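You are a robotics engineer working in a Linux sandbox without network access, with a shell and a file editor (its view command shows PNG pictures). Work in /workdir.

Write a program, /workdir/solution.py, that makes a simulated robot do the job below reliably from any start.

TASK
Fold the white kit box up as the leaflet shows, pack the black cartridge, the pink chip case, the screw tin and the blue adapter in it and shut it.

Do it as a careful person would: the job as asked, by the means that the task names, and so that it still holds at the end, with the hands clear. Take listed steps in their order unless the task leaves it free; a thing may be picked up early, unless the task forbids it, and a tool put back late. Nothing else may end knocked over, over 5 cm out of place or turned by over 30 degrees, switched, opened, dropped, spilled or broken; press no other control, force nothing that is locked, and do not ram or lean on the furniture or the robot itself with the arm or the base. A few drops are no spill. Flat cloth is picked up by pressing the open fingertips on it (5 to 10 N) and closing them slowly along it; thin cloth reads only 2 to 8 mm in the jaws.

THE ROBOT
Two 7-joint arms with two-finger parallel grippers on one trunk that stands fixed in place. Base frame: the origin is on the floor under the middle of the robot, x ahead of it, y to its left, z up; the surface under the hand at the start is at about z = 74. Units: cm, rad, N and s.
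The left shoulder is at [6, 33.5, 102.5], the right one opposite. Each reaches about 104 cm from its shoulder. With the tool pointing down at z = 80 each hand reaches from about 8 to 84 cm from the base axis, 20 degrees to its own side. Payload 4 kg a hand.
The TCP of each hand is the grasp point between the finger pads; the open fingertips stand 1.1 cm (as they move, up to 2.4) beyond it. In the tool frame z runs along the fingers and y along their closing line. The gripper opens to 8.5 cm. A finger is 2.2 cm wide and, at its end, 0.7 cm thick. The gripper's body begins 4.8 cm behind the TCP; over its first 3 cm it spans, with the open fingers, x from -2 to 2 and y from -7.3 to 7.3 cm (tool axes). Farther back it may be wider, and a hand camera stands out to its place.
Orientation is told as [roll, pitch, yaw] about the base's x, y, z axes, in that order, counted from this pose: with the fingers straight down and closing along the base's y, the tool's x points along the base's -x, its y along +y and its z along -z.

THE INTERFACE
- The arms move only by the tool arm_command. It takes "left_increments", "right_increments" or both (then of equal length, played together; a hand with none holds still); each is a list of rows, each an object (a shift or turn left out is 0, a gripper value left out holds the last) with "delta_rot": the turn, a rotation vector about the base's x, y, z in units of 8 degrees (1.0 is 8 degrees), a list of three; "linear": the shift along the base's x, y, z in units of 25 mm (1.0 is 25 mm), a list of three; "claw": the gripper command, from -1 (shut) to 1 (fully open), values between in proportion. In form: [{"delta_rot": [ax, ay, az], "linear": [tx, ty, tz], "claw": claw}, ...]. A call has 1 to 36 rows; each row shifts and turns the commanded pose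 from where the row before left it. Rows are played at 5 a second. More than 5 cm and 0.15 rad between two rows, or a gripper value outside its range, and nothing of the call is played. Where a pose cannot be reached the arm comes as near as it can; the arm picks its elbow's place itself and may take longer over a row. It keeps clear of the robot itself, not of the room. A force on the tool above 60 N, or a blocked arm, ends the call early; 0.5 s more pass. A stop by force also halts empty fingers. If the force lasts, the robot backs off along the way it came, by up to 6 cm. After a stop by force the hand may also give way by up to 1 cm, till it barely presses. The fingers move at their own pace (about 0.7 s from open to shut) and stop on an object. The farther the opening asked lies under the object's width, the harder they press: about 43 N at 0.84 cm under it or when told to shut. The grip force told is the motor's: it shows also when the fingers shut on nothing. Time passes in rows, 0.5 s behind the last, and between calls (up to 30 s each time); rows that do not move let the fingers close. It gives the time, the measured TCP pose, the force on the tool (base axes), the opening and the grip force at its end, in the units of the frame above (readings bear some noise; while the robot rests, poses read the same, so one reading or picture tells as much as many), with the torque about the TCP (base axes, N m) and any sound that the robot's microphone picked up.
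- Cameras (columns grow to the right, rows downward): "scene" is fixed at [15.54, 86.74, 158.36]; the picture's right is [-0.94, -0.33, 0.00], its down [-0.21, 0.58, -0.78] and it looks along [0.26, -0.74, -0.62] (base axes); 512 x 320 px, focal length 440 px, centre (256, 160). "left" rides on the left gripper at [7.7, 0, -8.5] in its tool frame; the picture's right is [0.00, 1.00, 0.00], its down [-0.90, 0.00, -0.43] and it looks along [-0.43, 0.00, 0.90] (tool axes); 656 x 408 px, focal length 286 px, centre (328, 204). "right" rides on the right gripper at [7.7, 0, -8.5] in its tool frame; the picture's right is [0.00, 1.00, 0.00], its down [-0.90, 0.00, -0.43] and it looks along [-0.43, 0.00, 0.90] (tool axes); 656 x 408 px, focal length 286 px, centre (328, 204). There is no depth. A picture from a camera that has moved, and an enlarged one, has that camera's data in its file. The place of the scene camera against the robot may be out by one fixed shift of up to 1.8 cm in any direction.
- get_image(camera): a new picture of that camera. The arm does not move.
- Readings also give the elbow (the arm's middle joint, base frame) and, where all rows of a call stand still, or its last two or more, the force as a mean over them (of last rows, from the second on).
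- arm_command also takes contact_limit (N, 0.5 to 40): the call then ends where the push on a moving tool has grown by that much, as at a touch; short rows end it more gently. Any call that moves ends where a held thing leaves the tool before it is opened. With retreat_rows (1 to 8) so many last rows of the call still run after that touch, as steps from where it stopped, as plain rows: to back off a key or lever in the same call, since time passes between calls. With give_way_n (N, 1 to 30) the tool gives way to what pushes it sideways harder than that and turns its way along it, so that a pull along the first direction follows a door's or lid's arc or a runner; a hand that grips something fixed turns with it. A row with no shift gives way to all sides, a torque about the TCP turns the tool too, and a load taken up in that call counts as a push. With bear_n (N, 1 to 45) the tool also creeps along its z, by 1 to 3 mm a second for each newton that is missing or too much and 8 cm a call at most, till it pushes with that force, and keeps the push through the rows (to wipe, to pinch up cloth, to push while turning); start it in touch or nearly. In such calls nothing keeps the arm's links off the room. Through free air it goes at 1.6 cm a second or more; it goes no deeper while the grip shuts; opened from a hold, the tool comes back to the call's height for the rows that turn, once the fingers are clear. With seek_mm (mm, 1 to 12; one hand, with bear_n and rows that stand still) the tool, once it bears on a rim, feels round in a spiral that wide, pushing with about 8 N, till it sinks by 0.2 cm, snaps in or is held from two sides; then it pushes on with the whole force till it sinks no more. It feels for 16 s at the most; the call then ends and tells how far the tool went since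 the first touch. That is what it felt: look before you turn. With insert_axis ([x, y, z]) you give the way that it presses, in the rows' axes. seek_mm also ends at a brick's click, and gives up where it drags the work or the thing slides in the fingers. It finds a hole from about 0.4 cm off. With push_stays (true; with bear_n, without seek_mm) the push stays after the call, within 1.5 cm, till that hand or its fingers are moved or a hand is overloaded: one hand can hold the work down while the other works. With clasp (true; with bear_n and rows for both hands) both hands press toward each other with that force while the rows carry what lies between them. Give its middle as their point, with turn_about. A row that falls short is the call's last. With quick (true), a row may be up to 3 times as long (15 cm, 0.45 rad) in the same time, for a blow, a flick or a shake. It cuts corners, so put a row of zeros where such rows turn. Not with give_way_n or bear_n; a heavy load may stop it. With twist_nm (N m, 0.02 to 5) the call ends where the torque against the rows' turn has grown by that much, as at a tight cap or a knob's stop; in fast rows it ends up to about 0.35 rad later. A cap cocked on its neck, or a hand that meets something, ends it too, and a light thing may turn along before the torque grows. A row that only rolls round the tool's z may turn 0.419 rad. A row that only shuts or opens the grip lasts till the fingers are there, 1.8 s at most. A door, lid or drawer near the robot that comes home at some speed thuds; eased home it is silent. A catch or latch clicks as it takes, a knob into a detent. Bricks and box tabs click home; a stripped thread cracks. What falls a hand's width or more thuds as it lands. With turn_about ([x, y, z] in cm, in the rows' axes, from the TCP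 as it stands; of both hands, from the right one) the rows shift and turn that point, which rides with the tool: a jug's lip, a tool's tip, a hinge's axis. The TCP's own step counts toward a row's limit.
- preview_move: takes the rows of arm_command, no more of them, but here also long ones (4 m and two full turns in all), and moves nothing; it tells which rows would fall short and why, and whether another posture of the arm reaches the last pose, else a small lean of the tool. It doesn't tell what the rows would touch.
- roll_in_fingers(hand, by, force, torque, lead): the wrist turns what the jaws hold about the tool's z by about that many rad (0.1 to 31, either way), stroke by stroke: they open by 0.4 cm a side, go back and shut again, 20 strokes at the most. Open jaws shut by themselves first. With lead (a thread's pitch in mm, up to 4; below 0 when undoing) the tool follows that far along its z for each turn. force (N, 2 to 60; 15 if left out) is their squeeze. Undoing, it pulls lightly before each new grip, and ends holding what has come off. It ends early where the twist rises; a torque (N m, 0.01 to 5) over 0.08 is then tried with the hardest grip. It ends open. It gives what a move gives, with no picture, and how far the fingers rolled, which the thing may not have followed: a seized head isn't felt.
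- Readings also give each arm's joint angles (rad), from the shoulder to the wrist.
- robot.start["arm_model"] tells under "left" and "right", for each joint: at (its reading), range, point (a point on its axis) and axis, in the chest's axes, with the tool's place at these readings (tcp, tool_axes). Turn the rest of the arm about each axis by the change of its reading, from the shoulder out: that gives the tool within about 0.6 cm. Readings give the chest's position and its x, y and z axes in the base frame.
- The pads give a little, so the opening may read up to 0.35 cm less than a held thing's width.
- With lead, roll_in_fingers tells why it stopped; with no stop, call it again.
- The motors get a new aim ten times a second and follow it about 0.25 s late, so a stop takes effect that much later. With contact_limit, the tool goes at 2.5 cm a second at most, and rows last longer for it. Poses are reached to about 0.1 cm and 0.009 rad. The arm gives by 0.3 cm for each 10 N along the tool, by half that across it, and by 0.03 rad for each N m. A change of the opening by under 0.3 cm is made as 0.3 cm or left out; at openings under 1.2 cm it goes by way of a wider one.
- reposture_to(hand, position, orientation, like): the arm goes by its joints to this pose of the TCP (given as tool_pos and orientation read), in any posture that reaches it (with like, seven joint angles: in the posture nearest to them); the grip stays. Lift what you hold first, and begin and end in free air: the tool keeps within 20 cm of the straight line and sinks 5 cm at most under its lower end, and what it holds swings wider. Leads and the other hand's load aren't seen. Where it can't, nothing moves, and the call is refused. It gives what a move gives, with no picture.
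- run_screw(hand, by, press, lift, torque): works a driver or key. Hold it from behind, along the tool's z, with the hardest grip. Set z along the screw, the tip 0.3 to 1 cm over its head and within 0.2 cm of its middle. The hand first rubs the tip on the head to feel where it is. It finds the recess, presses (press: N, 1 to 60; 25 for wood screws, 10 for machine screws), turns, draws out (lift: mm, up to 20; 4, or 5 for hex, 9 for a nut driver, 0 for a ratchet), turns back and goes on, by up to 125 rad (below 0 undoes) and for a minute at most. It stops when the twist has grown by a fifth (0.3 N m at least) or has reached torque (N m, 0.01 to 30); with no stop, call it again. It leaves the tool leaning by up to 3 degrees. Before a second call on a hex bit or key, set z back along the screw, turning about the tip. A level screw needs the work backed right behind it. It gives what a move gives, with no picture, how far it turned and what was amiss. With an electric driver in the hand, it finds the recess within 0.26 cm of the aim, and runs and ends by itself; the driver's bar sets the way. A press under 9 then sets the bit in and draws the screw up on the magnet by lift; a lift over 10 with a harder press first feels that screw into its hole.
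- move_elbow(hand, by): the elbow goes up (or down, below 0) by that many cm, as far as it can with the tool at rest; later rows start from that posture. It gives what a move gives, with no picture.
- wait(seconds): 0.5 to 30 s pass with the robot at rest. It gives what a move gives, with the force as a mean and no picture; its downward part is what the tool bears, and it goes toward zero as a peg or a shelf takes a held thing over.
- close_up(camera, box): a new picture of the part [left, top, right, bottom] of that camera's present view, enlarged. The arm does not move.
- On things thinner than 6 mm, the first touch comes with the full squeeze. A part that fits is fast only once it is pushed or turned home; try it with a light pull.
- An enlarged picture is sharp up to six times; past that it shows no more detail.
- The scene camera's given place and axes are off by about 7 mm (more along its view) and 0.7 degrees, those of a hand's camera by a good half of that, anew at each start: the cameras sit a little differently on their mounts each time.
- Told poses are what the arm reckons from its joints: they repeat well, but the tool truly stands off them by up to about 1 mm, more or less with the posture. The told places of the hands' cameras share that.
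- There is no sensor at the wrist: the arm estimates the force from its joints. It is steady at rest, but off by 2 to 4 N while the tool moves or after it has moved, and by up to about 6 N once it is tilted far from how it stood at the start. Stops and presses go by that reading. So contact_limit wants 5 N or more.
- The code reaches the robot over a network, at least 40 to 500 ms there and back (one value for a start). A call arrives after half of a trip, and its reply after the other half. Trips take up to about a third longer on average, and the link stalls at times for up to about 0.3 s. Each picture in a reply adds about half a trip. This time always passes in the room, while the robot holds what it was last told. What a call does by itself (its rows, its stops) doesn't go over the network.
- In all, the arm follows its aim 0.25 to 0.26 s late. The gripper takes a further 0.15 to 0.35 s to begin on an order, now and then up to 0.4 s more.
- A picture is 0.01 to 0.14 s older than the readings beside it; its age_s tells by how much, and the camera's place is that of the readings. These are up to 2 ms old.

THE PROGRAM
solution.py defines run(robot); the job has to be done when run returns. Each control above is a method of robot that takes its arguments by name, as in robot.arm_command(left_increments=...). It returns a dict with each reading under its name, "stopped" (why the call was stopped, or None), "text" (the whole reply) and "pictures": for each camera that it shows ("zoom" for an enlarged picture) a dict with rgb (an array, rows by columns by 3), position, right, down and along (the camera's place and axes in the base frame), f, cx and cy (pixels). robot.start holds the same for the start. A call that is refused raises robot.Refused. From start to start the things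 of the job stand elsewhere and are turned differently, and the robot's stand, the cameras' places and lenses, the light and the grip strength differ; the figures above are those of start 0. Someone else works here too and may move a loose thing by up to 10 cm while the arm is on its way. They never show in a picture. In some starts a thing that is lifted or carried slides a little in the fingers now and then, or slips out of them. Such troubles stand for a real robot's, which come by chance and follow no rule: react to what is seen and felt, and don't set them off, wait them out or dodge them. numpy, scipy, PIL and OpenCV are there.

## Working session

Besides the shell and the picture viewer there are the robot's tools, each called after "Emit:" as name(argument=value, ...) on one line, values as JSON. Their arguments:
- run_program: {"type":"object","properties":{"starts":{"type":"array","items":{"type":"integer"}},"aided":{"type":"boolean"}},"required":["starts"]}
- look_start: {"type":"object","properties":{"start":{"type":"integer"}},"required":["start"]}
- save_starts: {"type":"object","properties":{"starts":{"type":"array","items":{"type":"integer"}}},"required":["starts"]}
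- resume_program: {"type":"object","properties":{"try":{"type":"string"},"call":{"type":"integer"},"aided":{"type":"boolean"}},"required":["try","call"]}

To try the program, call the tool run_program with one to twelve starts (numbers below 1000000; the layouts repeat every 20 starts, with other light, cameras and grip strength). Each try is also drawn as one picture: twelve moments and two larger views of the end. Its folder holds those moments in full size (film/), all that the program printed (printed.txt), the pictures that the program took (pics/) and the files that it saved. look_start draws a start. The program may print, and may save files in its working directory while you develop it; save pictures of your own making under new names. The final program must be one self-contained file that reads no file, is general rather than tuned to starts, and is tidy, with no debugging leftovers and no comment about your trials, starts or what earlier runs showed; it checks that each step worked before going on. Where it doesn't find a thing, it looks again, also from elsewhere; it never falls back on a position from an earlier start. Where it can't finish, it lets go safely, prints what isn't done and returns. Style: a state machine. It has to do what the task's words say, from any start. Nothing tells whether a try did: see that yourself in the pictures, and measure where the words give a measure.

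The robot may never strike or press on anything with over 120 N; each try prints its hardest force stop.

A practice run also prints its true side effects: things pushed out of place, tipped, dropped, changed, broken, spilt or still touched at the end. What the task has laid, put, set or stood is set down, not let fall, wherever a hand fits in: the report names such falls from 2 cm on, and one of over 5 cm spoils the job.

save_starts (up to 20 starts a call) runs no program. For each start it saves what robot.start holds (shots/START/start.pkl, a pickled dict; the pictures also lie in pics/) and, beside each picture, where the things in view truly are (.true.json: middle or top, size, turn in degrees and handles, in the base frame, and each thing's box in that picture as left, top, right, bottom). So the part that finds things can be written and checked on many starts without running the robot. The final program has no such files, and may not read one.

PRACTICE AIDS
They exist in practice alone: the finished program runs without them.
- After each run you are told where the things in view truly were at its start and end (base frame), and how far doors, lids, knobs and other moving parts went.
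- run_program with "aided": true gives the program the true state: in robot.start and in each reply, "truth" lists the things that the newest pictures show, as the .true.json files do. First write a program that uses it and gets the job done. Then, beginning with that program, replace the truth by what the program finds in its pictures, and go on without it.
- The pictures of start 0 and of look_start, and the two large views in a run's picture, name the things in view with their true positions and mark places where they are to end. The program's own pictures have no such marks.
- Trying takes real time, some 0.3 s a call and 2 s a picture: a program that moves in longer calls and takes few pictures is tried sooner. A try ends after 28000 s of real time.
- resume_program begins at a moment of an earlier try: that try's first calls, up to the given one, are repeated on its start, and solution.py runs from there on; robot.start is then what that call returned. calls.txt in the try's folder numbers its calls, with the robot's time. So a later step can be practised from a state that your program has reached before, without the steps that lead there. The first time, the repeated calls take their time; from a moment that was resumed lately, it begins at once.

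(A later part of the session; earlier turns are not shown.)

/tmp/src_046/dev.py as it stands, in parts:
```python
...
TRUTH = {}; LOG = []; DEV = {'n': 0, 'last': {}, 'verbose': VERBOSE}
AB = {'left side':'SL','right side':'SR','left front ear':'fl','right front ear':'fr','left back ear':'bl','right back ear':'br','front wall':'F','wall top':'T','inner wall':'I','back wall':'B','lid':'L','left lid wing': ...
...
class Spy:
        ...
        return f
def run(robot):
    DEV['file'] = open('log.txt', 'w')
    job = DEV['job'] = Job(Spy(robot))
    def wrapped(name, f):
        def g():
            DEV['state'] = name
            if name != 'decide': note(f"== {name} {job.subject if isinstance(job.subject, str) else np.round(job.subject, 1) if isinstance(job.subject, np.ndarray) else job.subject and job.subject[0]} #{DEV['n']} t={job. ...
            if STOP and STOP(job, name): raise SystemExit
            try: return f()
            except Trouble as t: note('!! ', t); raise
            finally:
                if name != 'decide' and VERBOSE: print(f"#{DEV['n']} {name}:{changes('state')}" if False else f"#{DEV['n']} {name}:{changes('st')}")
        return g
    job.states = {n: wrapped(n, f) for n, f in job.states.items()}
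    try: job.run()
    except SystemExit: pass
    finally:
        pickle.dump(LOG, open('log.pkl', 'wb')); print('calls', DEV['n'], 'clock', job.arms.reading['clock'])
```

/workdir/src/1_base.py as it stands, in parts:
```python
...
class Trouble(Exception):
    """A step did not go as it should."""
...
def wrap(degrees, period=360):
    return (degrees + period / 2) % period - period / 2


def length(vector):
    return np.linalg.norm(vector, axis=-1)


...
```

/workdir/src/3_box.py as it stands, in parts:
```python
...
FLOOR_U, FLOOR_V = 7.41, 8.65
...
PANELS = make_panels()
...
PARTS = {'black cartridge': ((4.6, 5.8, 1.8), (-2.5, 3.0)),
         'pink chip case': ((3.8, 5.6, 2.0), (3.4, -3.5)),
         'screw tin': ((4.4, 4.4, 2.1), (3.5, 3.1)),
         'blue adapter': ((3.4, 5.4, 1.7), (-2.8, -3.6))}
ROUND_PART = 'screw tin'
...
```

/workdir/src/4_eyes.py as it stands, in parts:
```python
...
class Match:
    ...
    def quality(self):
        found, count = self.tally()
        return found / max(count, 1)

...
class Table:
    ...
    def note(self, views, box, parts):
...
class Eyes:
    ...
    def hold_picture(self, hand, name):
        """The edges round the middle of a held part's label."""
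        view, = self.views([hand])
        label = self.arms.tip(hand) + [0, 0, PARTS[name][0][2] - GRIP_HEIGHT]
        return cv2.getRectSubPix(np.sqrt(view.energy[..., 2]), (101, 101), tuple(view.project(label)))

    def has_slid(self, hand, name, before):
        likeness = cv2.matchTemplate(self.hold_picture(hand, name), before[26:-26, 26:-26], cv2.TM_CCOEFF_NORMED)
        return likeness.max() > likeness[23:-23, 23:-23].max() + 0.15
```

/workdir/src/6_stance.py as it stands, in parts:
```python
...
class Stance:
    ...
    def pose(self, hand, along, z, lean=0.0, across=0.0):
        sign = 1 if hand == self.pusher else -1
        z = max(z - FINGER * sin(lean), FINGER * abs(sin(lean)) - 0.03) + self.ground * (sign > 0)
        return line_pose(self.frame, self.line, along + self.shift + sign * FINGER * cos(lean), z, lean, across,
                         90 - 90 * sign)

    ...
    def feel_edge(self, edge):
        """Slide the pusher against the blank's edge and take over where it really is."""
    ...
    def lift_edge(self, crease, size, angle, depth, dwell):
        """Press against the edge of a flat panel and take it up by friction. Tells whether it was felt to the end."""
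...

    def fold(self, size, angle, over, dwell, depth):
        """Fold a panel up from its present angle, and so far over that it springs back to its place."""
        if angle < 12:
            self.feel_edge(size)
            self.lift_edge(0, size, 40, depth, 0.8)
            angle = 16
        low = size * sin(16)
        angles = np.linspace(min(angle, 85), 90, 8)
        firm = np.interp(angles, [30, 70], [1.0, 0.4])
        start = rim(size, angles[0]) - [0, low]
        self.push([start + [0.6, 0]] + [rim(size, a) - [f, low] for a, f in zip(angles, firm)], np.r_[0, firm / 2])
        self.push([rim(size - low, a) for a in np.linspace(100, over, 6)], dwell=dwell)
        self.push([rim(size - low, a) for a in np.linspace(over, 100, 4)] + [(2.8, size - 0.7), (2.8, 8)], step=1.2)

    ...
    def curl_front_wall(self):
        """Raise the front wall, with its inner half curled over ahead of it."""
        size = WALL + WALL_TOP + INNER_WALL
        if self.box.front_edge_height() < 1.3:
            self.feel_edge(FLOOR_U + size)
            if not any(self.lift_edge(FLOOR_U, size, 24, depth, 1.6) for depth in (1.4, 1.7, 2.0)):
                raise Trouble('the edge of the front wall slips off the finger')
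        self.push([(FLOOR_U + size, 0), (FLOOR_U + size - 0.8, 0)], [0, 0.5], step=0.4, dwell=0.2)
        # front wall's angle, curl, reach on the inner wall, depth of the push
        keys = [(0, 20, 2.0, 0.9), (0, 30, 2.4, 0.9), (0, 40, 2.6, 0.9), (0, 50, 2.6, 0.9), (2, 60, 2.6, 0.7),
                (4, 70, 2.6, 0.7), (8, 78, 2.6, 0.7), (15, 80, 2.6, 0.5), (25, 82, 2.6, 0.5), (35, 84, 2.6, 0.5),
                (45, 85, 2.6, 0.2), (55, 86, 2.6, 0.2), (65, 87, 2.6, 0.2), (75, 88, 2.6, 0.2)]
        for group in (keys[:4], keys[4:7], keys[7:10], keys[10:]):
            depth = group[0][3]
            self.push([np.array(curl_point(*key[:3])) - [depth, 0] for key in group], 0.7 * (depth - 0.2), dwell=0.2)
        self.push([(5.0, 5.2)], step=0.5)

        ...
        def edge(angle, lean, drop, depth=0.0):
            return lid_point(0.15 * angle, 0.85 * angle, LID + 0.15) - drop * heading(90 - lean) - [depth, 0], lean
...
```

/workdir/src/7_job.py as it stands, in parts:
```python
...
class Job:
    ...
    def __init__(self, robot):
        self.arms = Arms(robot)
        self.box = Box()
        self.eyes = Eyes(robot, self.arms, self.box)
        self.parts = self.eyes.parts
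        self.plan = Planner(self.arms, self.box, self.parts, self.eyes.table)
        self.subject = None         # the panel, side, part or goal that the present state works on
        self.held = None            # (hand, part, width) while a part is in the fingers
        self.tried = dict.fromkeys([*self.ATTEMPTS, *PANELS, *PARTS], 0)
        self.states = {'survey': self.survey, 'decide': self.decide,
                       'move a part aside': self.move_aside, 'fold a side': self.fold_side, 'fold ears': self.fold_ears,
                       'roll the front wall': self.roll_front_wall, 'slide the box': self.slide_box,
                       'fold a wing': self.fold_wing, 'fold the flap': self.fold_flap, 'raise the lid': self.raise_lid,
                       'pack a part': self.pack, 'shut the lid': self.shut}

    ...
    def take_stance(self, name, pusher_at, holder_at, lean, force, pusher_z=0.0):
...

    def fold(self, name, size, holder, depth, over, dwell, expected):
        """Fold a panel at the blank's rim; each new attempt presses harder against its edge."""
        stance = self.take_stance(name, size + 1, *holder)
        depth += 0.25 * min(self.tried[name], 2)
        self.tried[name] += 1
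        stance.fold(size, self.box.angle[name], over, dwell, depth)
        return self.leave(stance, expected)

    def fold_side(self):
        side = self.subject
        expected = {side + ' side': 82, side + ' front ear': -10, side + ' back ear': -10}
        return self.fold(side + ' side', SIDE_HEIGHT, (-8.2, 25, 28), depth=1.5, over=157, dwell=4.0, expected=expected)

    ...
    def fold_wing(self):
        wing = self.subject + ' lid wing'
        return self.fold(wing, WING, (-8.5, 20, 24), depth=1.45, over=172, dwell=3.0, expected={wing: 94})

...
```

```bash
cd /workdir && python3 - <<'E'
import re
p='src/4_eyes.py'; s=open(p).read()
s=s.replace("likeness[23:-23, 23:-23].max() + 0.15","likeness[18:-18, 18:-18].max() + 0.15")
open(p,'w').write(s)
p='src/dev.py'; s=open(p).read()
s=s.replace("def run(robot):\n    DEV['file']", '''def spy_eyes(job):
    eyes = job.eyes
    def report(tag, t0):
        b = job.box
        if b.pose is None: return note('   ~', tag, 'no box')
        o = f"   ~{tag} #{DEV['n']} {time.process_time()-t0:.1f}s q{DEV.get('q', 0):.2f} box({b.pose[0]:.1f} {b.pose[1]:.1f} {wrap(b.pose[2]):.1f})"
        last = DEV.setdefault('est', {})
        for n, a in AB.items():
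            if abs(b.angle[n] - last.get(n, 0)) > 1.5:
                last[n] = b.angle[n]; o += f' {a}={b.angle[n]:.0f}' + (f"/{TRUTH[n]['now']:.0f}" if n in TRUTH else '')
        for n, p in job.parts.items():
            if n in eyes.in_sight:
                if n in TRUTH:
                    e = length(p[:2] - TRUTH[n]['centre'][:2]); a = 0 if n == ROUND_PART else wrap(p[2] - TRUTH[n]['yaw'] - 90, 180)
                    if e > 0.45 or abs(a) > 6: o += f" BAD {n.split()[0]} {e:.2f} {a:.0f}"
                if n not in last or length(p[:2] - last[n]) > 0.5:
                    last[n] = p[:2].copy(); o += f" {n.split()[0]}({p[0]:.1f} {p[1]:.1f} {p[2]:.0f})"
        o += ' sight ' + ''.join(n[:2] + ',' for n in PARTS if n in eyes.in_sight)
        note(o)
    def wrapf(name):
        f = getattr(eyes, name)
        def g(*a, **k):
            t0 = time.process_time()
            LOG.append({'what': 'eyes.' + name, 'call': DEV['n'], 'args': a, 'pose': None if job.box.pose is None else job.box.pose.copy(), 'angle': dict(job.box.angle),
                        'parts': {n: p.copy() for n, p in job.parts.items()}, 'mounts': {h: m.copy() for h, m in eyes.mounts.items()}, 'wood': dict(eyes.wood)})
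            try: return f(*a, **k)
            finally: report(name, t0)
        setattr(eyes, name, g)
    wrapf('look'); wrapf('survey')
    adopt, slid = eyes.adopt, eyes.has_slid
    def adopt2(match):
        DEV['q'] = match.quality(); return adopt(match)
    def slid2(hand, name, before):
        now = eyes.hold_picture(hand, name)
        l = cv2.matchTemplate(now, before[26:-26, 26:-26], cv2.TM_CCOEFF_NORMED)
        note('   ~slid', np.array(np.unravel_index(l.argmax(), l.shape)) - 26, f'{l.max():.2f} {l[18:-18, 18:-18].max():.2f}')
        return l.max() > l[18:-18, 18:-18].max() + 0.15
    eyes.adopt = adopt2; eyes.has_slid = slid2
def run(robot):
    DEV['file']''')
s=s.replace("    def wrapped(name, f):","    spy_eyes(job)\n    def wrapped(name, f):")
open(p,'w').write(s)
E
V=0 ./build dev; cat v/pk.py; cat v/mm.py
```

```text
import sys,glob,pickle,json,numpy as np
from PIL import Image
sys.path.insert(0,'/workdir')
def short(n): return n.replace('white kit box','').strip() or 'box'
def frames(run):
    """one dict per picture: cam, pic (lazy rgb), reading (last arm reading), truth (accumulated), live (in view now), state, call"""
    d=f'/workdir/runs/{run}'; L=pickle.load(open(d+'/log.pkl','rb')); fs=sorted(glob.glob(d+'/pics/*.png'))
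    T={}; out=[]; k=0; reading=None
    for e in L:
        live={short(t['name']):t for t in e.get('truth') or []}; T.update(live)
        if 'left_tool_pos' in e: reading=e
        for c in sorted(e['pictures']):
            assert fs[k].endswith(c+'.png'),(fs[k],c)
            out.append(dict(i=k,cam=c,file=fs[k],pic=dict(e['pictures'][c]),reading=reading,truth=dict(T),live=live,state=e['state'],call=e['call'])); k+=1
    return out
def pic(f): return dict(f['pic'],rgb=np.array(Image.open(f['file']).convert('RGB')))
def shot(n):
    s=pickle.load(open(f'/workdir/shots/{n}/start.pkl','rb')); T={}
    for f in glob.glob(f'/workdir/shots/{n}/pics/*.true.json'):
        d=json.load(open(f)); d=d if isinstance(d,list) else d.get('things',d)
        for t in d: T[short(t['name'])]=t
    return s,T
def proj(p,X):
    Q=(np.asarray(X,float)-p['position'])@np.array([p['right'],p['down'],p['along']]).T
    return Q[...,:2]/Q[...,2:]*p['f']+[p['cx'],p['cy']]
import sys,glob
from PIL import Image,ImageDraw
# mm.py run cols scale idx...
fs=sorted(glob.glob(f'/workdir/runs/{sys.argv[1]}/pics/*.png')); c=int(sys.argv[2]); k=float(sys.argv[3]); I=[int(a) for a in sys.argv[4:]]
w,h=int(656*k),int(408*k); W=Image.new('RGB',(w*c,h*((len(I)+c-1)//c)))
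for j,i in enumerate(I):
    im=Image.open(fs[i]).resize((w,h),Image.LANCZOS); ImageDraw.Draw(im).text((4,4),f"{i} {fs[i].split('/')[-1]}",fill=(0,255,255)); W.paste(im,(w*(j%c),h*(j//c)))
W.save('/workdir/v/a.png')
```

Emit:
run_program(starts=[20,22], aided=true)

```text
start 20: the program ran to its end; ended at 737 s after 376 calls; force stops 0; side effects: none; picture: runs/052_start20/film.png
truly, at the start (base frame, cm): white kit box middle [43.8, -5.9, 74.1], turned -100.0 degrees; black cartridge middle [61.0, 23.0, 74.9], turned -94.0 degrees; white kit box inside top [43.9, -5.9, 74.3], turned -100.0 degrees; pink chip case middle [54.3, 14.2, 75.0], turned -179.0 degrees; screw tin middle [54.4, -28.2, 75.0], turned 50.0 degrees; blue adapter middle [40.5, -24.5, 74.8], turned -69.0 degrees; white kit box right back ear middle [51.3, -18.2, 74.1], turned to 0.0 degrees (shut 90.0, open 0.0); white kit box right side middle [41.9, -16.6, 74.1], turned to 0.0 degrees (shut 90.0, open 0.0); white kit box right lid wing middle [60.7, -18.9, 74.1], turned to 0.0 degrees (shut 90.0, open 0.0); white kit box left side middle [45.7, 4.8, 74.1], turned to 0.0 degrees (shut 90.0, open 0.0); white kit box left back ear middle [55.0, 3.1, 74.1], turned to 0.0 degrees (shut 90.0, open 0.0); white kit box back wall middle [53.2, -7.6, 74.1], turned to -0.0 degrees (shut 90.0, open 0.0); white kit box right front ear middle [32.3, -14.8, 74.1], turned to -0.0 degrees (shut 90.0, open 0.0); joystick cover middle [49.5, -48.0, 76.3], turned -88.0 degrees; fire button middle [37.5, -44.5, 75.4], turned -90.0 degrees; white kit box left front ear middle [36.0, 6.4, 74.1], turned to -0.0 degrees (shut 90.0, open 0.0)
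truly, at the end (base frame, cm): white kit box inside top [38.3, -4.4, 74.3], turned -114.0 degrees; white kit box wall top middle [31.6, -1.4, 78.5], turned to 86.4 degrees (shut 90.0, open 0.0); white kit box front wall middle [31.3, -1.3, 76.3], turned to 89.3 degrees (shut 90.0, open 0.0); white kit box inner wall middle [32.0, -1.6, 76.4], turned to 92.7 degrees (shut 90.0, open 0.0); white kit box lid flap middle [32.3, -1.7, 76.3], turned to 87.1 degrees (shut 90.0, open 0.0); white kit box lid middle [38.6, -4.5, 78.2], turned to 92.8 degrees (shut 90.0, open 0.0); white kit box back wall middle [44.9, -7.3, 76.3], turned to 88.9 degrees (shut 90.0, open 0.0); white kit box left lid wing middle [41.7, 3.0, 76.6], turned to 94.0 degrees (shut 90.0, open 0.0); white kit box right lid wing middle [35.1, -11.9, 76.6], turned to 93.0 degrees (shut 90.0, open 0.0); white kit box left side middle [41.6, 3.6, 76.3], turned to 89.3 degrees (shut 90.0, open 0.0); white kit box right side middle [34.6, -12.2, 76.3], turned to 89.3 degrees (shut 90.0, open 0.0); leaflet middle [87.5, -1.7, 87.3], turned -91.0 degrees; joystick cover middle [49.5, -48.0, 76.3], turned -88.0 degrees; fire button middle [37.5, -44.5, 75.4], turned -90.0 degrees
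truly, parts that move: white kit box right back ear turns from 90 (shut) to 0 (open) degrees: 0 at the start, -27.4 to 146.3 on the way, 89.4 at the end; white kit box right side turns from 90 (shut) to 0 (open) degrees: 0 at the start, 0 to 146 on the way, 89.3 at the end; white kit box right lid wing turns from 90 (shut) to 0 (open) degrees: 0 at the start, 0 to 164.2 on the way, 93 at the end; white kit box left side turns from 90 (shut) to 0 (open) degrees: 0 at the start, 0 to 146.3 on the way, 89.3 at the end; white kit box left back ear turns from 90 (shut) to 0 (open) degrees: 0 at the start, -27.9 to 144.9 on the way, 89.4 at the end; white kit box back wall turns from 90 (shut) to 0 (open) degrees: -0 at the start, -0.1 to 90.6 on the way, 88.9 at the end; white kit box right front ear turns from 90 (shut) to 0 (open) degrees: -0 at the start, -27.4 to 145.9 on the way, 89.5 at the end; white kit box left front ear turns from 90 (shut) to 0 (open) degrees: -0 at the start, -27.9 to 148.8 on the way, 89.5 at the end
move a part aside: the blue adapter is not in sight
The box is folded, packed and shut.
calls 376 clock 737.1

start 22: the program ran to its end; ended at 681 s after 364 calls; force stops 0; side effects: none; picture: runs/052_start22/film.png
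truly, at the start (base frame, cm): white kit box middle [40.0, 1.7, 74.1], turned -70.0 degrees; black cartridge middle [42.4, 26.7, 74.9], turned -58.0 degrees; white kit box inside top [40.1, 1.8, 74.3], turned -70.0 degrees; pink chip case middle [55.2, 27.5, 75.0], turned -51.0 degrees; screw tin middle [43.1, -23.8, 75.0], turned 172.0 degrees; blue adapter middle [32.4, -21.6, 74.8], turned 5.0 degrees; white kit box right side middle [43.6, -8.5, 74.1], turned to 0.0 degrees (shut 90.0, open 0.0); white kit box right back ear middle [52.6, -5.3, 74.1], turned to 0.0 degrees (shut 90.0, open 0.0); white kit box left lid wing middle [54.5, 17.3, 74.1], turned to 0.0 degrees (shut 90.0, open 0.0); white kit box left back ear middle [45.3, 15.1, 74.1], turned to 0.0 degrees (shut 90.0, open 0.0); white kit box right front ear middle [34.4, -11.8, 74.1], turned to -0.0 degrees (shut 90.0, open 0.0); white kit box right lid wing middle [61.1, -1.2, 74.1], turned to 0.0 degrees (shut 90.0, open 0.0); joystick cover middle [44.5, -38.0, 76.3], turned -88.0 degrees; white kit box left side middle [36.3, 11.9, 74.1], turned to 0.0 degrees (shut 90.0, open 0.0); white kit box back wall middle [49.0, 4.9, 74.1], turned to -0.0 degrees (shut 90.0, open 0.0); white kit box lid middle [57.5, 8.0, 74.1], turned to 0.0 degrees (shut 90.0, open 0.0)
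truly, at the end (base frame, cm): white kit box inside top [36.6, 1.0, 74.3], turned -70.0 degrees; white kit box wall top middle [29.7, -1.4, 78.5], turned to 86.2 degrees (shut 90.0, open 0.0); white kit box front wall middle [29.4, -1.5, 76.3], turned to 89.3 degrees (shut 90.0, open 0.0); white kit box inner wall middle [30.1, -1.3, 76.4], turned to 92.8 degrees (shut 90.0, open 0.0); white kit box lid flap middle [30.4, -1.2, 76.3], turned to 88.3 degrees (shut 90.0, open 0.0); white kit box lid middle [36.9, 1.1, 78.3], turned to 91.8 degrees (shut 90.0, open 0.0); white kit box back wall middle [43.4, 3.5, 76.3], turned to 89.8 degrees (shut 90.0, open 0.0); white kit box right lid wing middle [39.4, -6.6, 76.6], turned to 92.8 degrees (shut 90.0, open 0.0); white kit box left lid wing middle [34.0, 8.7, 76.6], turned to 93.8 degrees (shut 90.0, open 0.0); white kit box right side middle [39.4, -7.2, 76.3], turned to 89.2 degrees (shut 90.0, open 0.0); white kit box left side middle [33.5, 9.1, 76.3], turned to 89.2 degrees (shut 90.0, open 0.0); leaflet middle [84.6, -8.6, 87.3], turned -90.0 degrees; fire button middle [32.5, -34.5, 75.4], turned -90.0 degrees; joystick cover middle [44.5, -38.0, 76.3], turned -88.0 degrees; fire button middle [32.5, -40.9, 75.4], turned -90.0 degrees
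truly, parts that move: white kit box right side turns from 90 (shut) to 0 (open) degrees: 0 at the start, 0 to 145.4 on the way, 89.2 at the end; white kit box right back ear turns from 90 (shut) to 0 (open) degrees: 0 at the start, -25.9 to 145.8 on the way, 89.5 at the end; white kit box left lid wing turns from 90 (shut) to 0 (open) degrees: 0 at the start, 0 to 165.7 on the way, 93.8 at the end; white kit box left back ear turns from 90 (shut) to 0 (open) degrees: 0 at the start, -28.9 to 143.9 on the way, 89.5 at the end; white kit box right front ear turns from 90 (shut) to 0 (open) degrees: -0 at the start, -25.9 to 147.1 on the way, 89.5 at the end; white kit box right lid wing turns from 90 (shut) to 0 (open) degrees: 0 at the start, 0 to 163.9 on the way, 92.8 at the end; white kit box left side turns from 90 (shut) to 0 (open) degrees: 0 at the start, 0 to 146.9 on the way, 89.2 at the end; white kit box back wall turns from 90 (shut) to 0 (open) degrees: -0 at the start, -0.1 to 90.7 on the way, 89.8 at the end
The box is folded, packed and shut.
calls 364 clock 680.6
```

```bash
cd /workdir; grep -E '^(==|!!|   ~)' runs/052_start20/log.txt | cut -c1-200
```

```text
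== survey None #0 t=0
   ~survey #13 8.4s q0.83 box(43.8 -5.8 -9.9) black(60.9 23.0 -3) pink(54.3 14.2 91) screw(54.5 -28.1 -0) blue(40.6 -24.4 18) sight bl,pi,sc,bl,
== move a part aside blue adapter #13 t=19
   ~look #17 0.5s q0.78 box(43.8 -5.7 -10.0) sight bl,pi,bl,
   ~look #20 0.6s q0.77 box(43.8 -5.7 -10.0) sight bl,pi,
!!  the blue adapter is not in sight
== survey blue adapter #20 t=34
   ~survey #34 20.4s q0.82 box(43.8 -5.9 -9.8) SR=4/0 fr=-2/-0 fp=3/0 blue(33.8 -22.2 21) sight bl,pi,sc,bl,
== fold a side left #34 t=60
   ~look #37 0.4s q0.74 box(43.9 -5.8 -9.8) sight pi,
   ~look #42 0.3s q0.73 box(43.9 -5.8 -9.7) sight pi,
   ~look #53 2.8s q0.70 box(43.9 -6.0 -10.0) SL=82/83 fl=-11/-11 bl=-10/-11 sight pi,
== fold a side right #53 t=118
   ~look #56 0.4s q0.67 box(43.8 -6.0 -9.8) sight sc,bl,
   ~look #61 0.3s q0.64 box(43.8 -6.0 -9.9) sight bl,
   ~look #72 3.6s q0.68 box(43.9 -5.9 -10.0) SR=84/83 fr=-9/-11 br=-12/-11 sight sc,bl,
== fold ears right #72 t=157
   ~look #75 0.4s q0.64 box(43.8 -5.9 -10.0) sight sc,bl,
   ~look #80 0.3s q0.64 box(43.8 -5.9 -10.0) sight sc,bl,
   ~look #90 4.0s q0.63 box(43.9 -5.9 -10.1) SR=81/80 fr=81/81 br=82/81 sight sc,bl,
== fold ears left #90 t=194
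   ~look #93 0.4s q0.66 box(44.0 -6.0 -10.2) sight pi,
   ~look #98 0.3s q0.55 box(44.0 -6.0 -10.0) sight pi,
   ~look #108 4.3s q0.65 box(44.0 -6.0 -10.1) SL=79/79 fl=81/83 bl=81/80 sight pi,
== roll the front wall None #108 t=232
   ~look #112 0.4s q0.72 box(44.0 -5.9 -10.1) sight pi,bl,
   ~look #117 0.2s q0.48 box(44.0 -6.0 -10.1) sight 
   ~look #143 6.5s q0.69 box(43.8 -6.0 -10.0) SL=90/90 SR=90/90 fl=90/90 fr=90/90 F=89/89 T=88/86 I=91/93 sight pi,sc,
== slide the box [ 37.8  -4.  -24. ] #143 t=303
   ~look #146 0.4s q0.65 box(43.9 -5.9 -9.9) BAD blue 0.35 9 sight pi,bl,
   ~look #154 0.3s q0.66 box(37.9 -4.0 -24.0) sight pi,
== fold a wing left #154 t=332
   ~look #158 0.4s q0.78 box(37.8 -4.1 -23.8) sight pi,
   ~look #163 0.2s q0.68 box(37.8 -4.1 -23.7) sight 
   ~look #174 1.2s q0.78 box(37.8 -4.2 -23.9) sight pi,
== fold a wing left #174 t=374
   ~look #177 0.4s q0.79 box(37.8 -4.1 -23.9) sight pi,
   ~look #182 0.2s q0.67 box(37.8 -4.1 -23.8) sight 
   ~look #193 1.3s q0.77 box(37.7 -4.3 -24.1) wl=94/94 sight pi,
== fold a wing right #193 t=409
   ~look #196 0.4s q0.77 box(37.7 -4.2 -24.3) sight sc,bl,
   ~look #201 0.3s q0.55 box(37.8 -4.2 -24.3) sight sc,
   ~look #212 1.7s q0.76 box(37.9 -4.2 -24.5) wr=94/93 sight sc,bl,
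== fold the flap None #212 t=446
   ~look #216 0.3s q0.64 box(37.9 -4.2 -24.4) sight sc,
   ~look #221 0.2s q0.55 box(37.9 -4.2 -24.5) sight 
   ~look #232 1.4s q0.61 box(37.8 -4.2 -24.6) fp=53/51 sight sc,
== raise the lid None #232 t=487
   ~look #235 0.4s q0.71 box(37.8 -4.1 -24.6) sight sc,bl,
   ~look #252 5.3s q0.72 box(38.0 -4.3 -24.4) B=44/46 L=36/33 sight pi,sc,
== pack a part black cartridge #252 t=536
   ~look #256 0.4s q0.80 box(38.0 -4.3 -24.4) sight bl,sc,bl,
   ~look #259 0.4s q0.82 box(37.9 -4.3 -24.4) sight bl,sc,bl,
   ~look #266 0.3s q0.63 box(37.8 -4.3 -24.6) sight sc,bl,
   ~slid [-3  3] 0.97 0.97
   ~look #270 0.4s q0.66 box(38.0 -4.3 -23.6) sight sc,bl,
   ~look #276 0.6s q0.72 box(38.0 -4.3 -24.1) black(36.6 -0.4 155) sight bl,pi,sc,bl,
== pack a part pink chip case #276 t=580
   ~look #280 0.4s q0.77 box(37.9 -4.3 -24.1) sight pi,sc,bl,
   ~look #283 0.4s q0.84 box(37.9 -4.3 -24.1) sight pi,sc,bl,
   ~look #290 0.4s q0.77 box(37.9 -4.3 -25.1) sight bl,sc,bl,
   ~slid [-3 -1] 0.97 0.97
   ~look #295 0.4s q0.64 box(37.9 -4.3 -24.9) sight bl,sc,bl,
   ~look #301 0.6s q0.69 box(38.0 -4.3 -24.6) pink(39.4 -8.8 155) sight bl,pi,sc,bl,
== pack a part screw tin #301 t=615
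   ~look #305 0.3s q0.74 box(37.9 -4.4 -24.5) sight sc,
   ~look #308 0.3s q0.74 box(37.9 -4.4 -24.5) sight sc,
   ~look #315 0.2s q0.55 box(37.9 -4.4 -24.5) sight 
   ~slid [0 0] 0.99 0.99
   ~look #319 0.4s q0.69 box(38.1 -4.4 -24.3) sight bl,pi,
   ~look #325 0.5s q0.72 box(38.0 -4.3 -24.4) screw(42.3 -2.8 0) sight bl,pi,sc,bl,
== pack a part blue adapter #325 t=651
   ~look #329 0.3s q0.63 box(38.1 -4.2 -24.3) sight bl,
   ~look #332 0.3s q0.56 box(38.1 -4.2 -24.4) sight bl,
   ~look #339 0.2s q0.48 box(38.1 -4.2 -24.6) sight 
   ~slid [-1  2] 0.91 0.91
   ~look #343 0.6s q0.61 box(38.2 -4.3 -24.4) sight bl,
   ~look #349 0.5s q0.70 box(38.1 -4.3 -24.4) blue(33.8 -5.9 155) sight bl,pi,sc,bl,
== shut the lid None #349 t=680
   ~look #352 0.4s q0.82 box(38.0 -4.3 -24.3) sight bl,bl,
   ~look #357 0.2s q0.62 box(38.0 -4.3 -24.4) sight 
   ~look #365 0.2s q0.75 box(38.2 -4.4 -24.1) bl=90/90 br=90/90 B=90/91 L=72/73 sight 
   ~look #370 1.0s q0.72 box(38.2 -4.2 -24.1) L=86/86 fp=90/93 sight 
   ~look #376 4.2s q0.76 box(38.2 -4.3 -23.9) L=93/93 sight 
```

View /workdir/runs/052_start20/film.png

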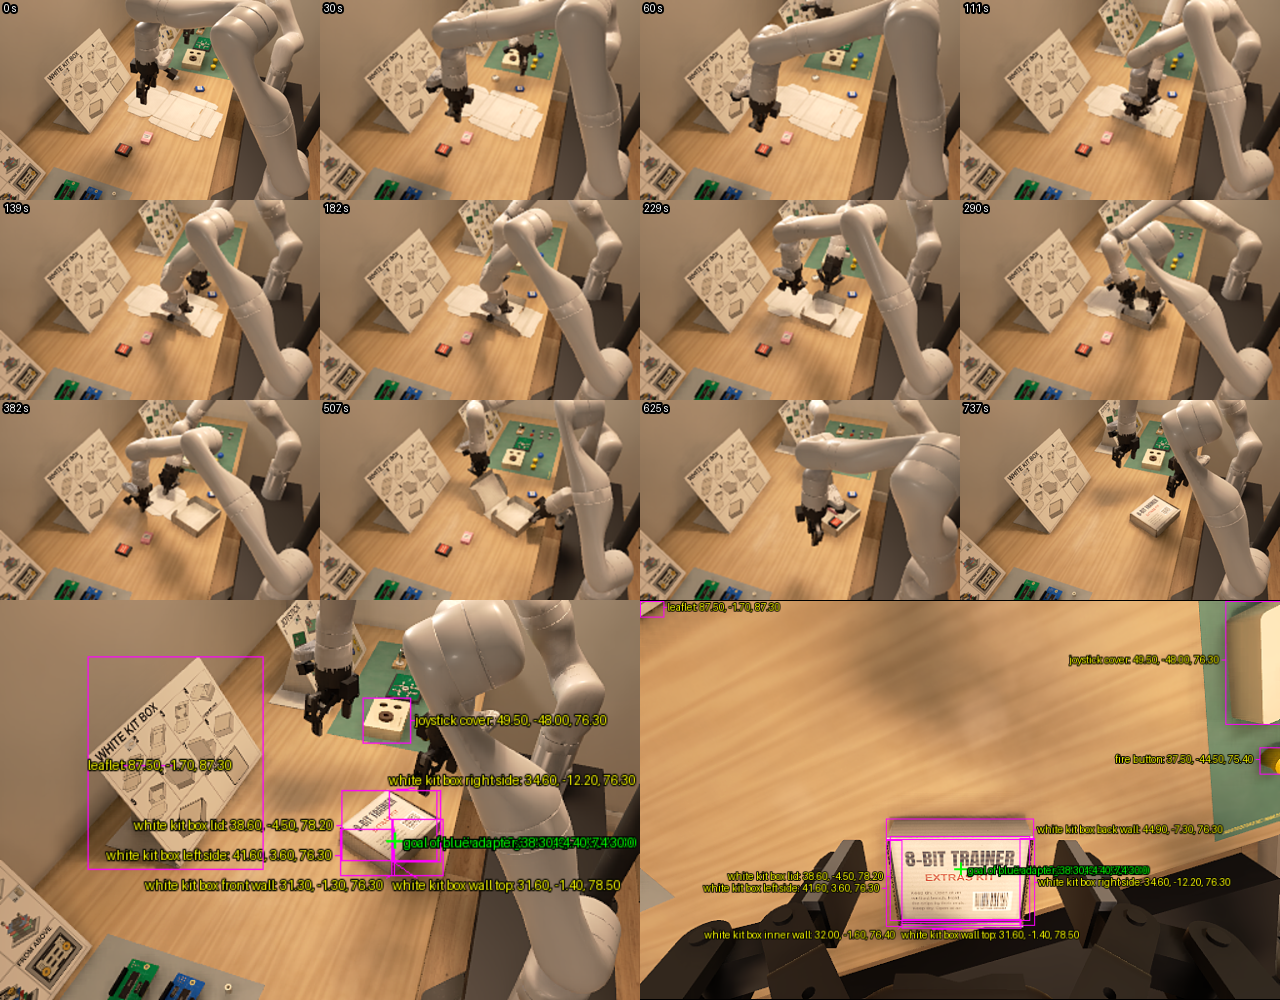

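```bash
cd /workdir; sed -n '/^== fold a wing left #154/,/^== fold a wing right/p' runs/052_start20/log.txt | cut -c1-170; grep -E '^(==|!!)|BAD|slid' runs/052_start22/log.txt | cut -c1-150
```

```text
== fold a wing left #154 t=332
#155 L[14.3 19.5 12.03|1 1 0|j7 -85] R[23.1 -8.4 12.06|1 -0 2|j7 -118] 
#156 L[20.0 13.8 12.04|0 1 -2|j7 -92] R[20.0 -1.5 12.09|1 1 -0|j7 -126] 
   ~look #158 0.4s q0.78 box(37.8 -4.1 -23.8) sight pi,
#159 L[20.1 13.8 5.10|-0 -0 -1] R[20.0 -1.5 5.54|-1 1 3] 
#160 L[20.0 13.7 1.07|1 1 -2] R[20.1 -1.5 1.48|-1 0 4] 
#161 L[20.0 13.8 -0.05|-0 -2 2] R[20.1 -1.5 0.58|-4 -3 24] 
   ~look #163 0.2s q0.68 box(37.8 -4.1 -23.7) sight 
#164 L[20.0 12.7 0.11|-0 6 -0] R[20.2 -1.5 0.57|-7 -11 32] 
#165 L[20.0 12.7 0.11|-3 14 1] R[20.3 -1.2 0.57|-7 -13 32] 
#166 L[20.0 10.5 2.29|-1 1 -2] R[20.3 -1.1 0.58|-4 -10 30] 
#167 L[20.0 13.8 0.07|0 1 0] R[20.3 -1.1 0.60|-2 2 26] 
#168 L[20.0 8.9 2.75|1 0 -1] R[20.3 -1.1 0.59|-3 -2 27] 
#169 L[20.1 6.7 0.71|1 -1 0] R[20.3 -1.1 0.60|-2 3 26] 
#170 L[20.1 12.0 8.01|0 1 -1] R[20.3 -1.1 0.60|-2 3 26] 
#171 L[20.1 12.0 12.05|1 1 -1|j7 -93] R[20.1 -1.6 12.07|1 1 1|j7 -107] 
#172 L[20.3 13.9 15.04|-1 -2 -0|w8.47 0N|j7 -91] R[20.1 -1.5 15.08|0 1 2|w8.5 0N|j7 -129] 
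   ~look #174 1.2s q0.78 box(37.8 -4.2 -23.9) sight pi,
== fold a wing left #174 t=374
#175 L[20.0 13.8 12.03|2 -1 -1|j7 -91] R[20.0 -1.6 12.04|-1 0 3|j7 -129] 
   ~look #177 0.4s q0.79 box(37.8 -4.1 -23.9) sight pi,
#178 L[20.1 13.8 5.10|1 -2 -1] R[20.0 -1.5 5.48|1 2 3] 
#179 L[20.0 13.8 1.00|2 0 -0] R[20.0 -1.5 1.48|-1 1 1] 
#180 L[20.0 13.8 -0.07|0 0 4] R[20.1 -1.4 0.57|-4 -4 24] 
   ~look #182 0.2s q0.67 box(37.8 -4.1 -23.8) sight 
#183 L[20.1 12.7 0.02|1 8 1] R[20.1 -1.5 0.56|-6 -9 28] 
#184 L[20.2 12.7 0.03|-1 18 3] R[20.3 -1.0 0.60|-4 -12 25] 
#185 L[20.2 11.5 2.67|-3 12 6] R[20.3 -1.0 0.60|-3 -9 24]  wl=49
#186 L[20.2 13.8 -0.00|-0 1 -1] R[20.3 -1.0 0.62|-1 3 21]  wl=22
#187 L[20.1 9.4 2.53|-2 3 -1] R[20.3 -1.0 0.62|-1 -0 22]  wl=90
#188 L[20.2 6.8 0.80|-1 3 3] R[20.3 -1.0 0.62|-1 2 21]  wl=166
#189 L[20.1 12.0 7.93|1 1 0] R[20.3 -1.0 0.62|-1 2 21]  wl=94
#190 L[20.2 12.0 12.03|1 -0 -0|j7 -93] R[20.1 -1.5 12.15|-1 3 -1|j7 -108] 
#191 L[20.2 13.8 14.97|1 0 0|w8.47 0N|j7 -91] R[20.1 -1.6 15.09|1 -0 2|w8.5 0N|j7 -130] 
   ~look #193 1.3s q0.77 box(37.7 -4.3 -24.1) wl=94/94 sight pi,
== fold a wing right #193 t=409
== survey None #0 t=0
== fold a side left #14 t=20
== fold a side right #33 t=65
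   ~look #36 0.4s q0.60 box(40.2 1.7 19.8) BAD blue 0.63 -0 blue(33.0 -21.6 95) sight bl,
   ~look #52 3.7s q0.61 box(40.2 1.8 19.7) SR=80/83 fr=-9/-10 br=-10/-10 BAD blue 0.60 -0 sight sc,bl,
== fold ears right #52 t=104
   ~look #55 0.4s q0.62 box(40.1 1.8 19.6) BAD blue 0.61 0 sight bl,
   ~look #70 4.3s q0.59 box(40.2 1.8 19.7) fr=82/82 br=83/81 BAD blue 0.59 0 sight bl,
== fold ears left #70 t=139
== roll the front wall None #88 t=179
   ~look #92 0.3s q0.64 box(40.1 1.8 19.8) BAD blue 0.18 -6 blue(32.2 -21.5 89) sight bl,
== slide the box [35.9  1.3 19.9] #133 t=271
== fold a wing left #143 t=296
== fold a wing right #162 t=336
== fold a wing right #181 t=372
== fold the flap None #200 t=407
== raise the lid None #220 t=446
   ~look #223 0.5s q0.71 box(36.1 1.0 21.1) BAD screw 0.47 0 sight pi,sc,bl,
== pack a part black cartridge #240 t=496
   ~slid [-5  0] 0.94 0.94
== pack a part pink chip case #264 t=533
   ~slid [-1  0] 0.99 0.99
== pack a part screw tin #288 t=563
   ~slid [2 0] 0.80 0.80
== pack a part blue adapter #313 t=593
   ~slid [5 2] 0.98 0.98
== shut the lid None #337 t=624
```

```bash
cd /workdir && python3 - <<'E'
p='src/6_stance.py'; s=open(p).read()
s=s.replace('''    def fold(self, size, angle, over, dwell, depth):
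        """Fold a panel up from its present angle, and so far over that it springs back to its place."""
        if angle < 12:
            self.feel_edge(size)
            self.lift_edge(0, size, 40, depth, 0.8)
            angle = 16
''','''    def start_fold(self, crease, size, angle, dwell):
        """Get a flat panel off the table, pressing harder each time that its edge slips."""
        self.feel_edge(crease + size)
        if not any(self.lift_edge(crease, size, angle, depth, dwell) for depth in (1.5, 1.75, 2.0)):
            raise Trouble('the edge of the blank slips off the finger')

    def fold(self, size, angle, over, dwell):
        """Fold a panel up from its present angle, and so far over that it springs back to its place."""
        if angle < 12:
            self.start_fold(0, size, 40, 0.8)
            angle = 16
''')
s=s.replace('''            self.feel_edge(FLOOR_U + size)
            if not any(self.lift_edge(FLOOR_U, size, 24, depth, 1.6) for depth in (1.4, 1.7, 2.0)):
                raise Trouble('the edge of the front wall slips off the finger')
''','''            self.start_fold(FLOOR_U, size, 24, 1.6)
''')
open(p,'w').write(s)
p='src/7_job.py'; s=open(p).read()
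s=s.replace('''    def fold(self, name, size, holder, depth, over, dwell, expected):
        """Fold a panel at the blank's rim; each new attempt presses harder against its edge."""
        stance = self.take_stance(name, size + 1, *holder)
        depth += 0.25 * min(self.tried[name], 2)
        self.tried[name] += 1
        stance.fold(size, self.box.angle[name], over, dwell, depth)
''','''    def fold(self, name, size, holder, over, dwell, expected):
        stance = self.take_stance(name, size + 1, *holder)
        stance.fold(size, self.box.angle[name], over, dwell)
''')
s=s.replace("depth=1.5, ","").replace("depth=1.45, ","").replace("[*self.ATTEMPTS, *PANELS, *PARTS]","[*self.ATTEMPTS, *PARTS]")
open(p,'w').write(s)
E
grep -n "lift_edge\|start_fold" src/*.py; for r in runs/051_*/log.txt runs/052_*/log.txt; do grep -A14 -E '^== (fold a side|fold a wing|fold the flap)' $r | grep -E ' (SL|SR|wl|wr|fp)=[345][0-9]' | head -0; done; V=0 ./build dev
```

```text
src/6_stance.py:92:    def lift_edge(self, crease, size, angle, depth, dwell):
src/6_stance.py:102:    def start_fold(self, crease, size, angle, dwell):
src/6_stance.py:105:        if not any(self.lift_edge(crease, size, angle, depth, dwell) for depth in (1.5, 1.75, 2.0)):
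src/6_stance.py:111:            self.start_fold(0, size, 40, 0.8)
src/6_stance.py:136:            self.start_fold(FLOOR_U, size, 24, 1.6)
```

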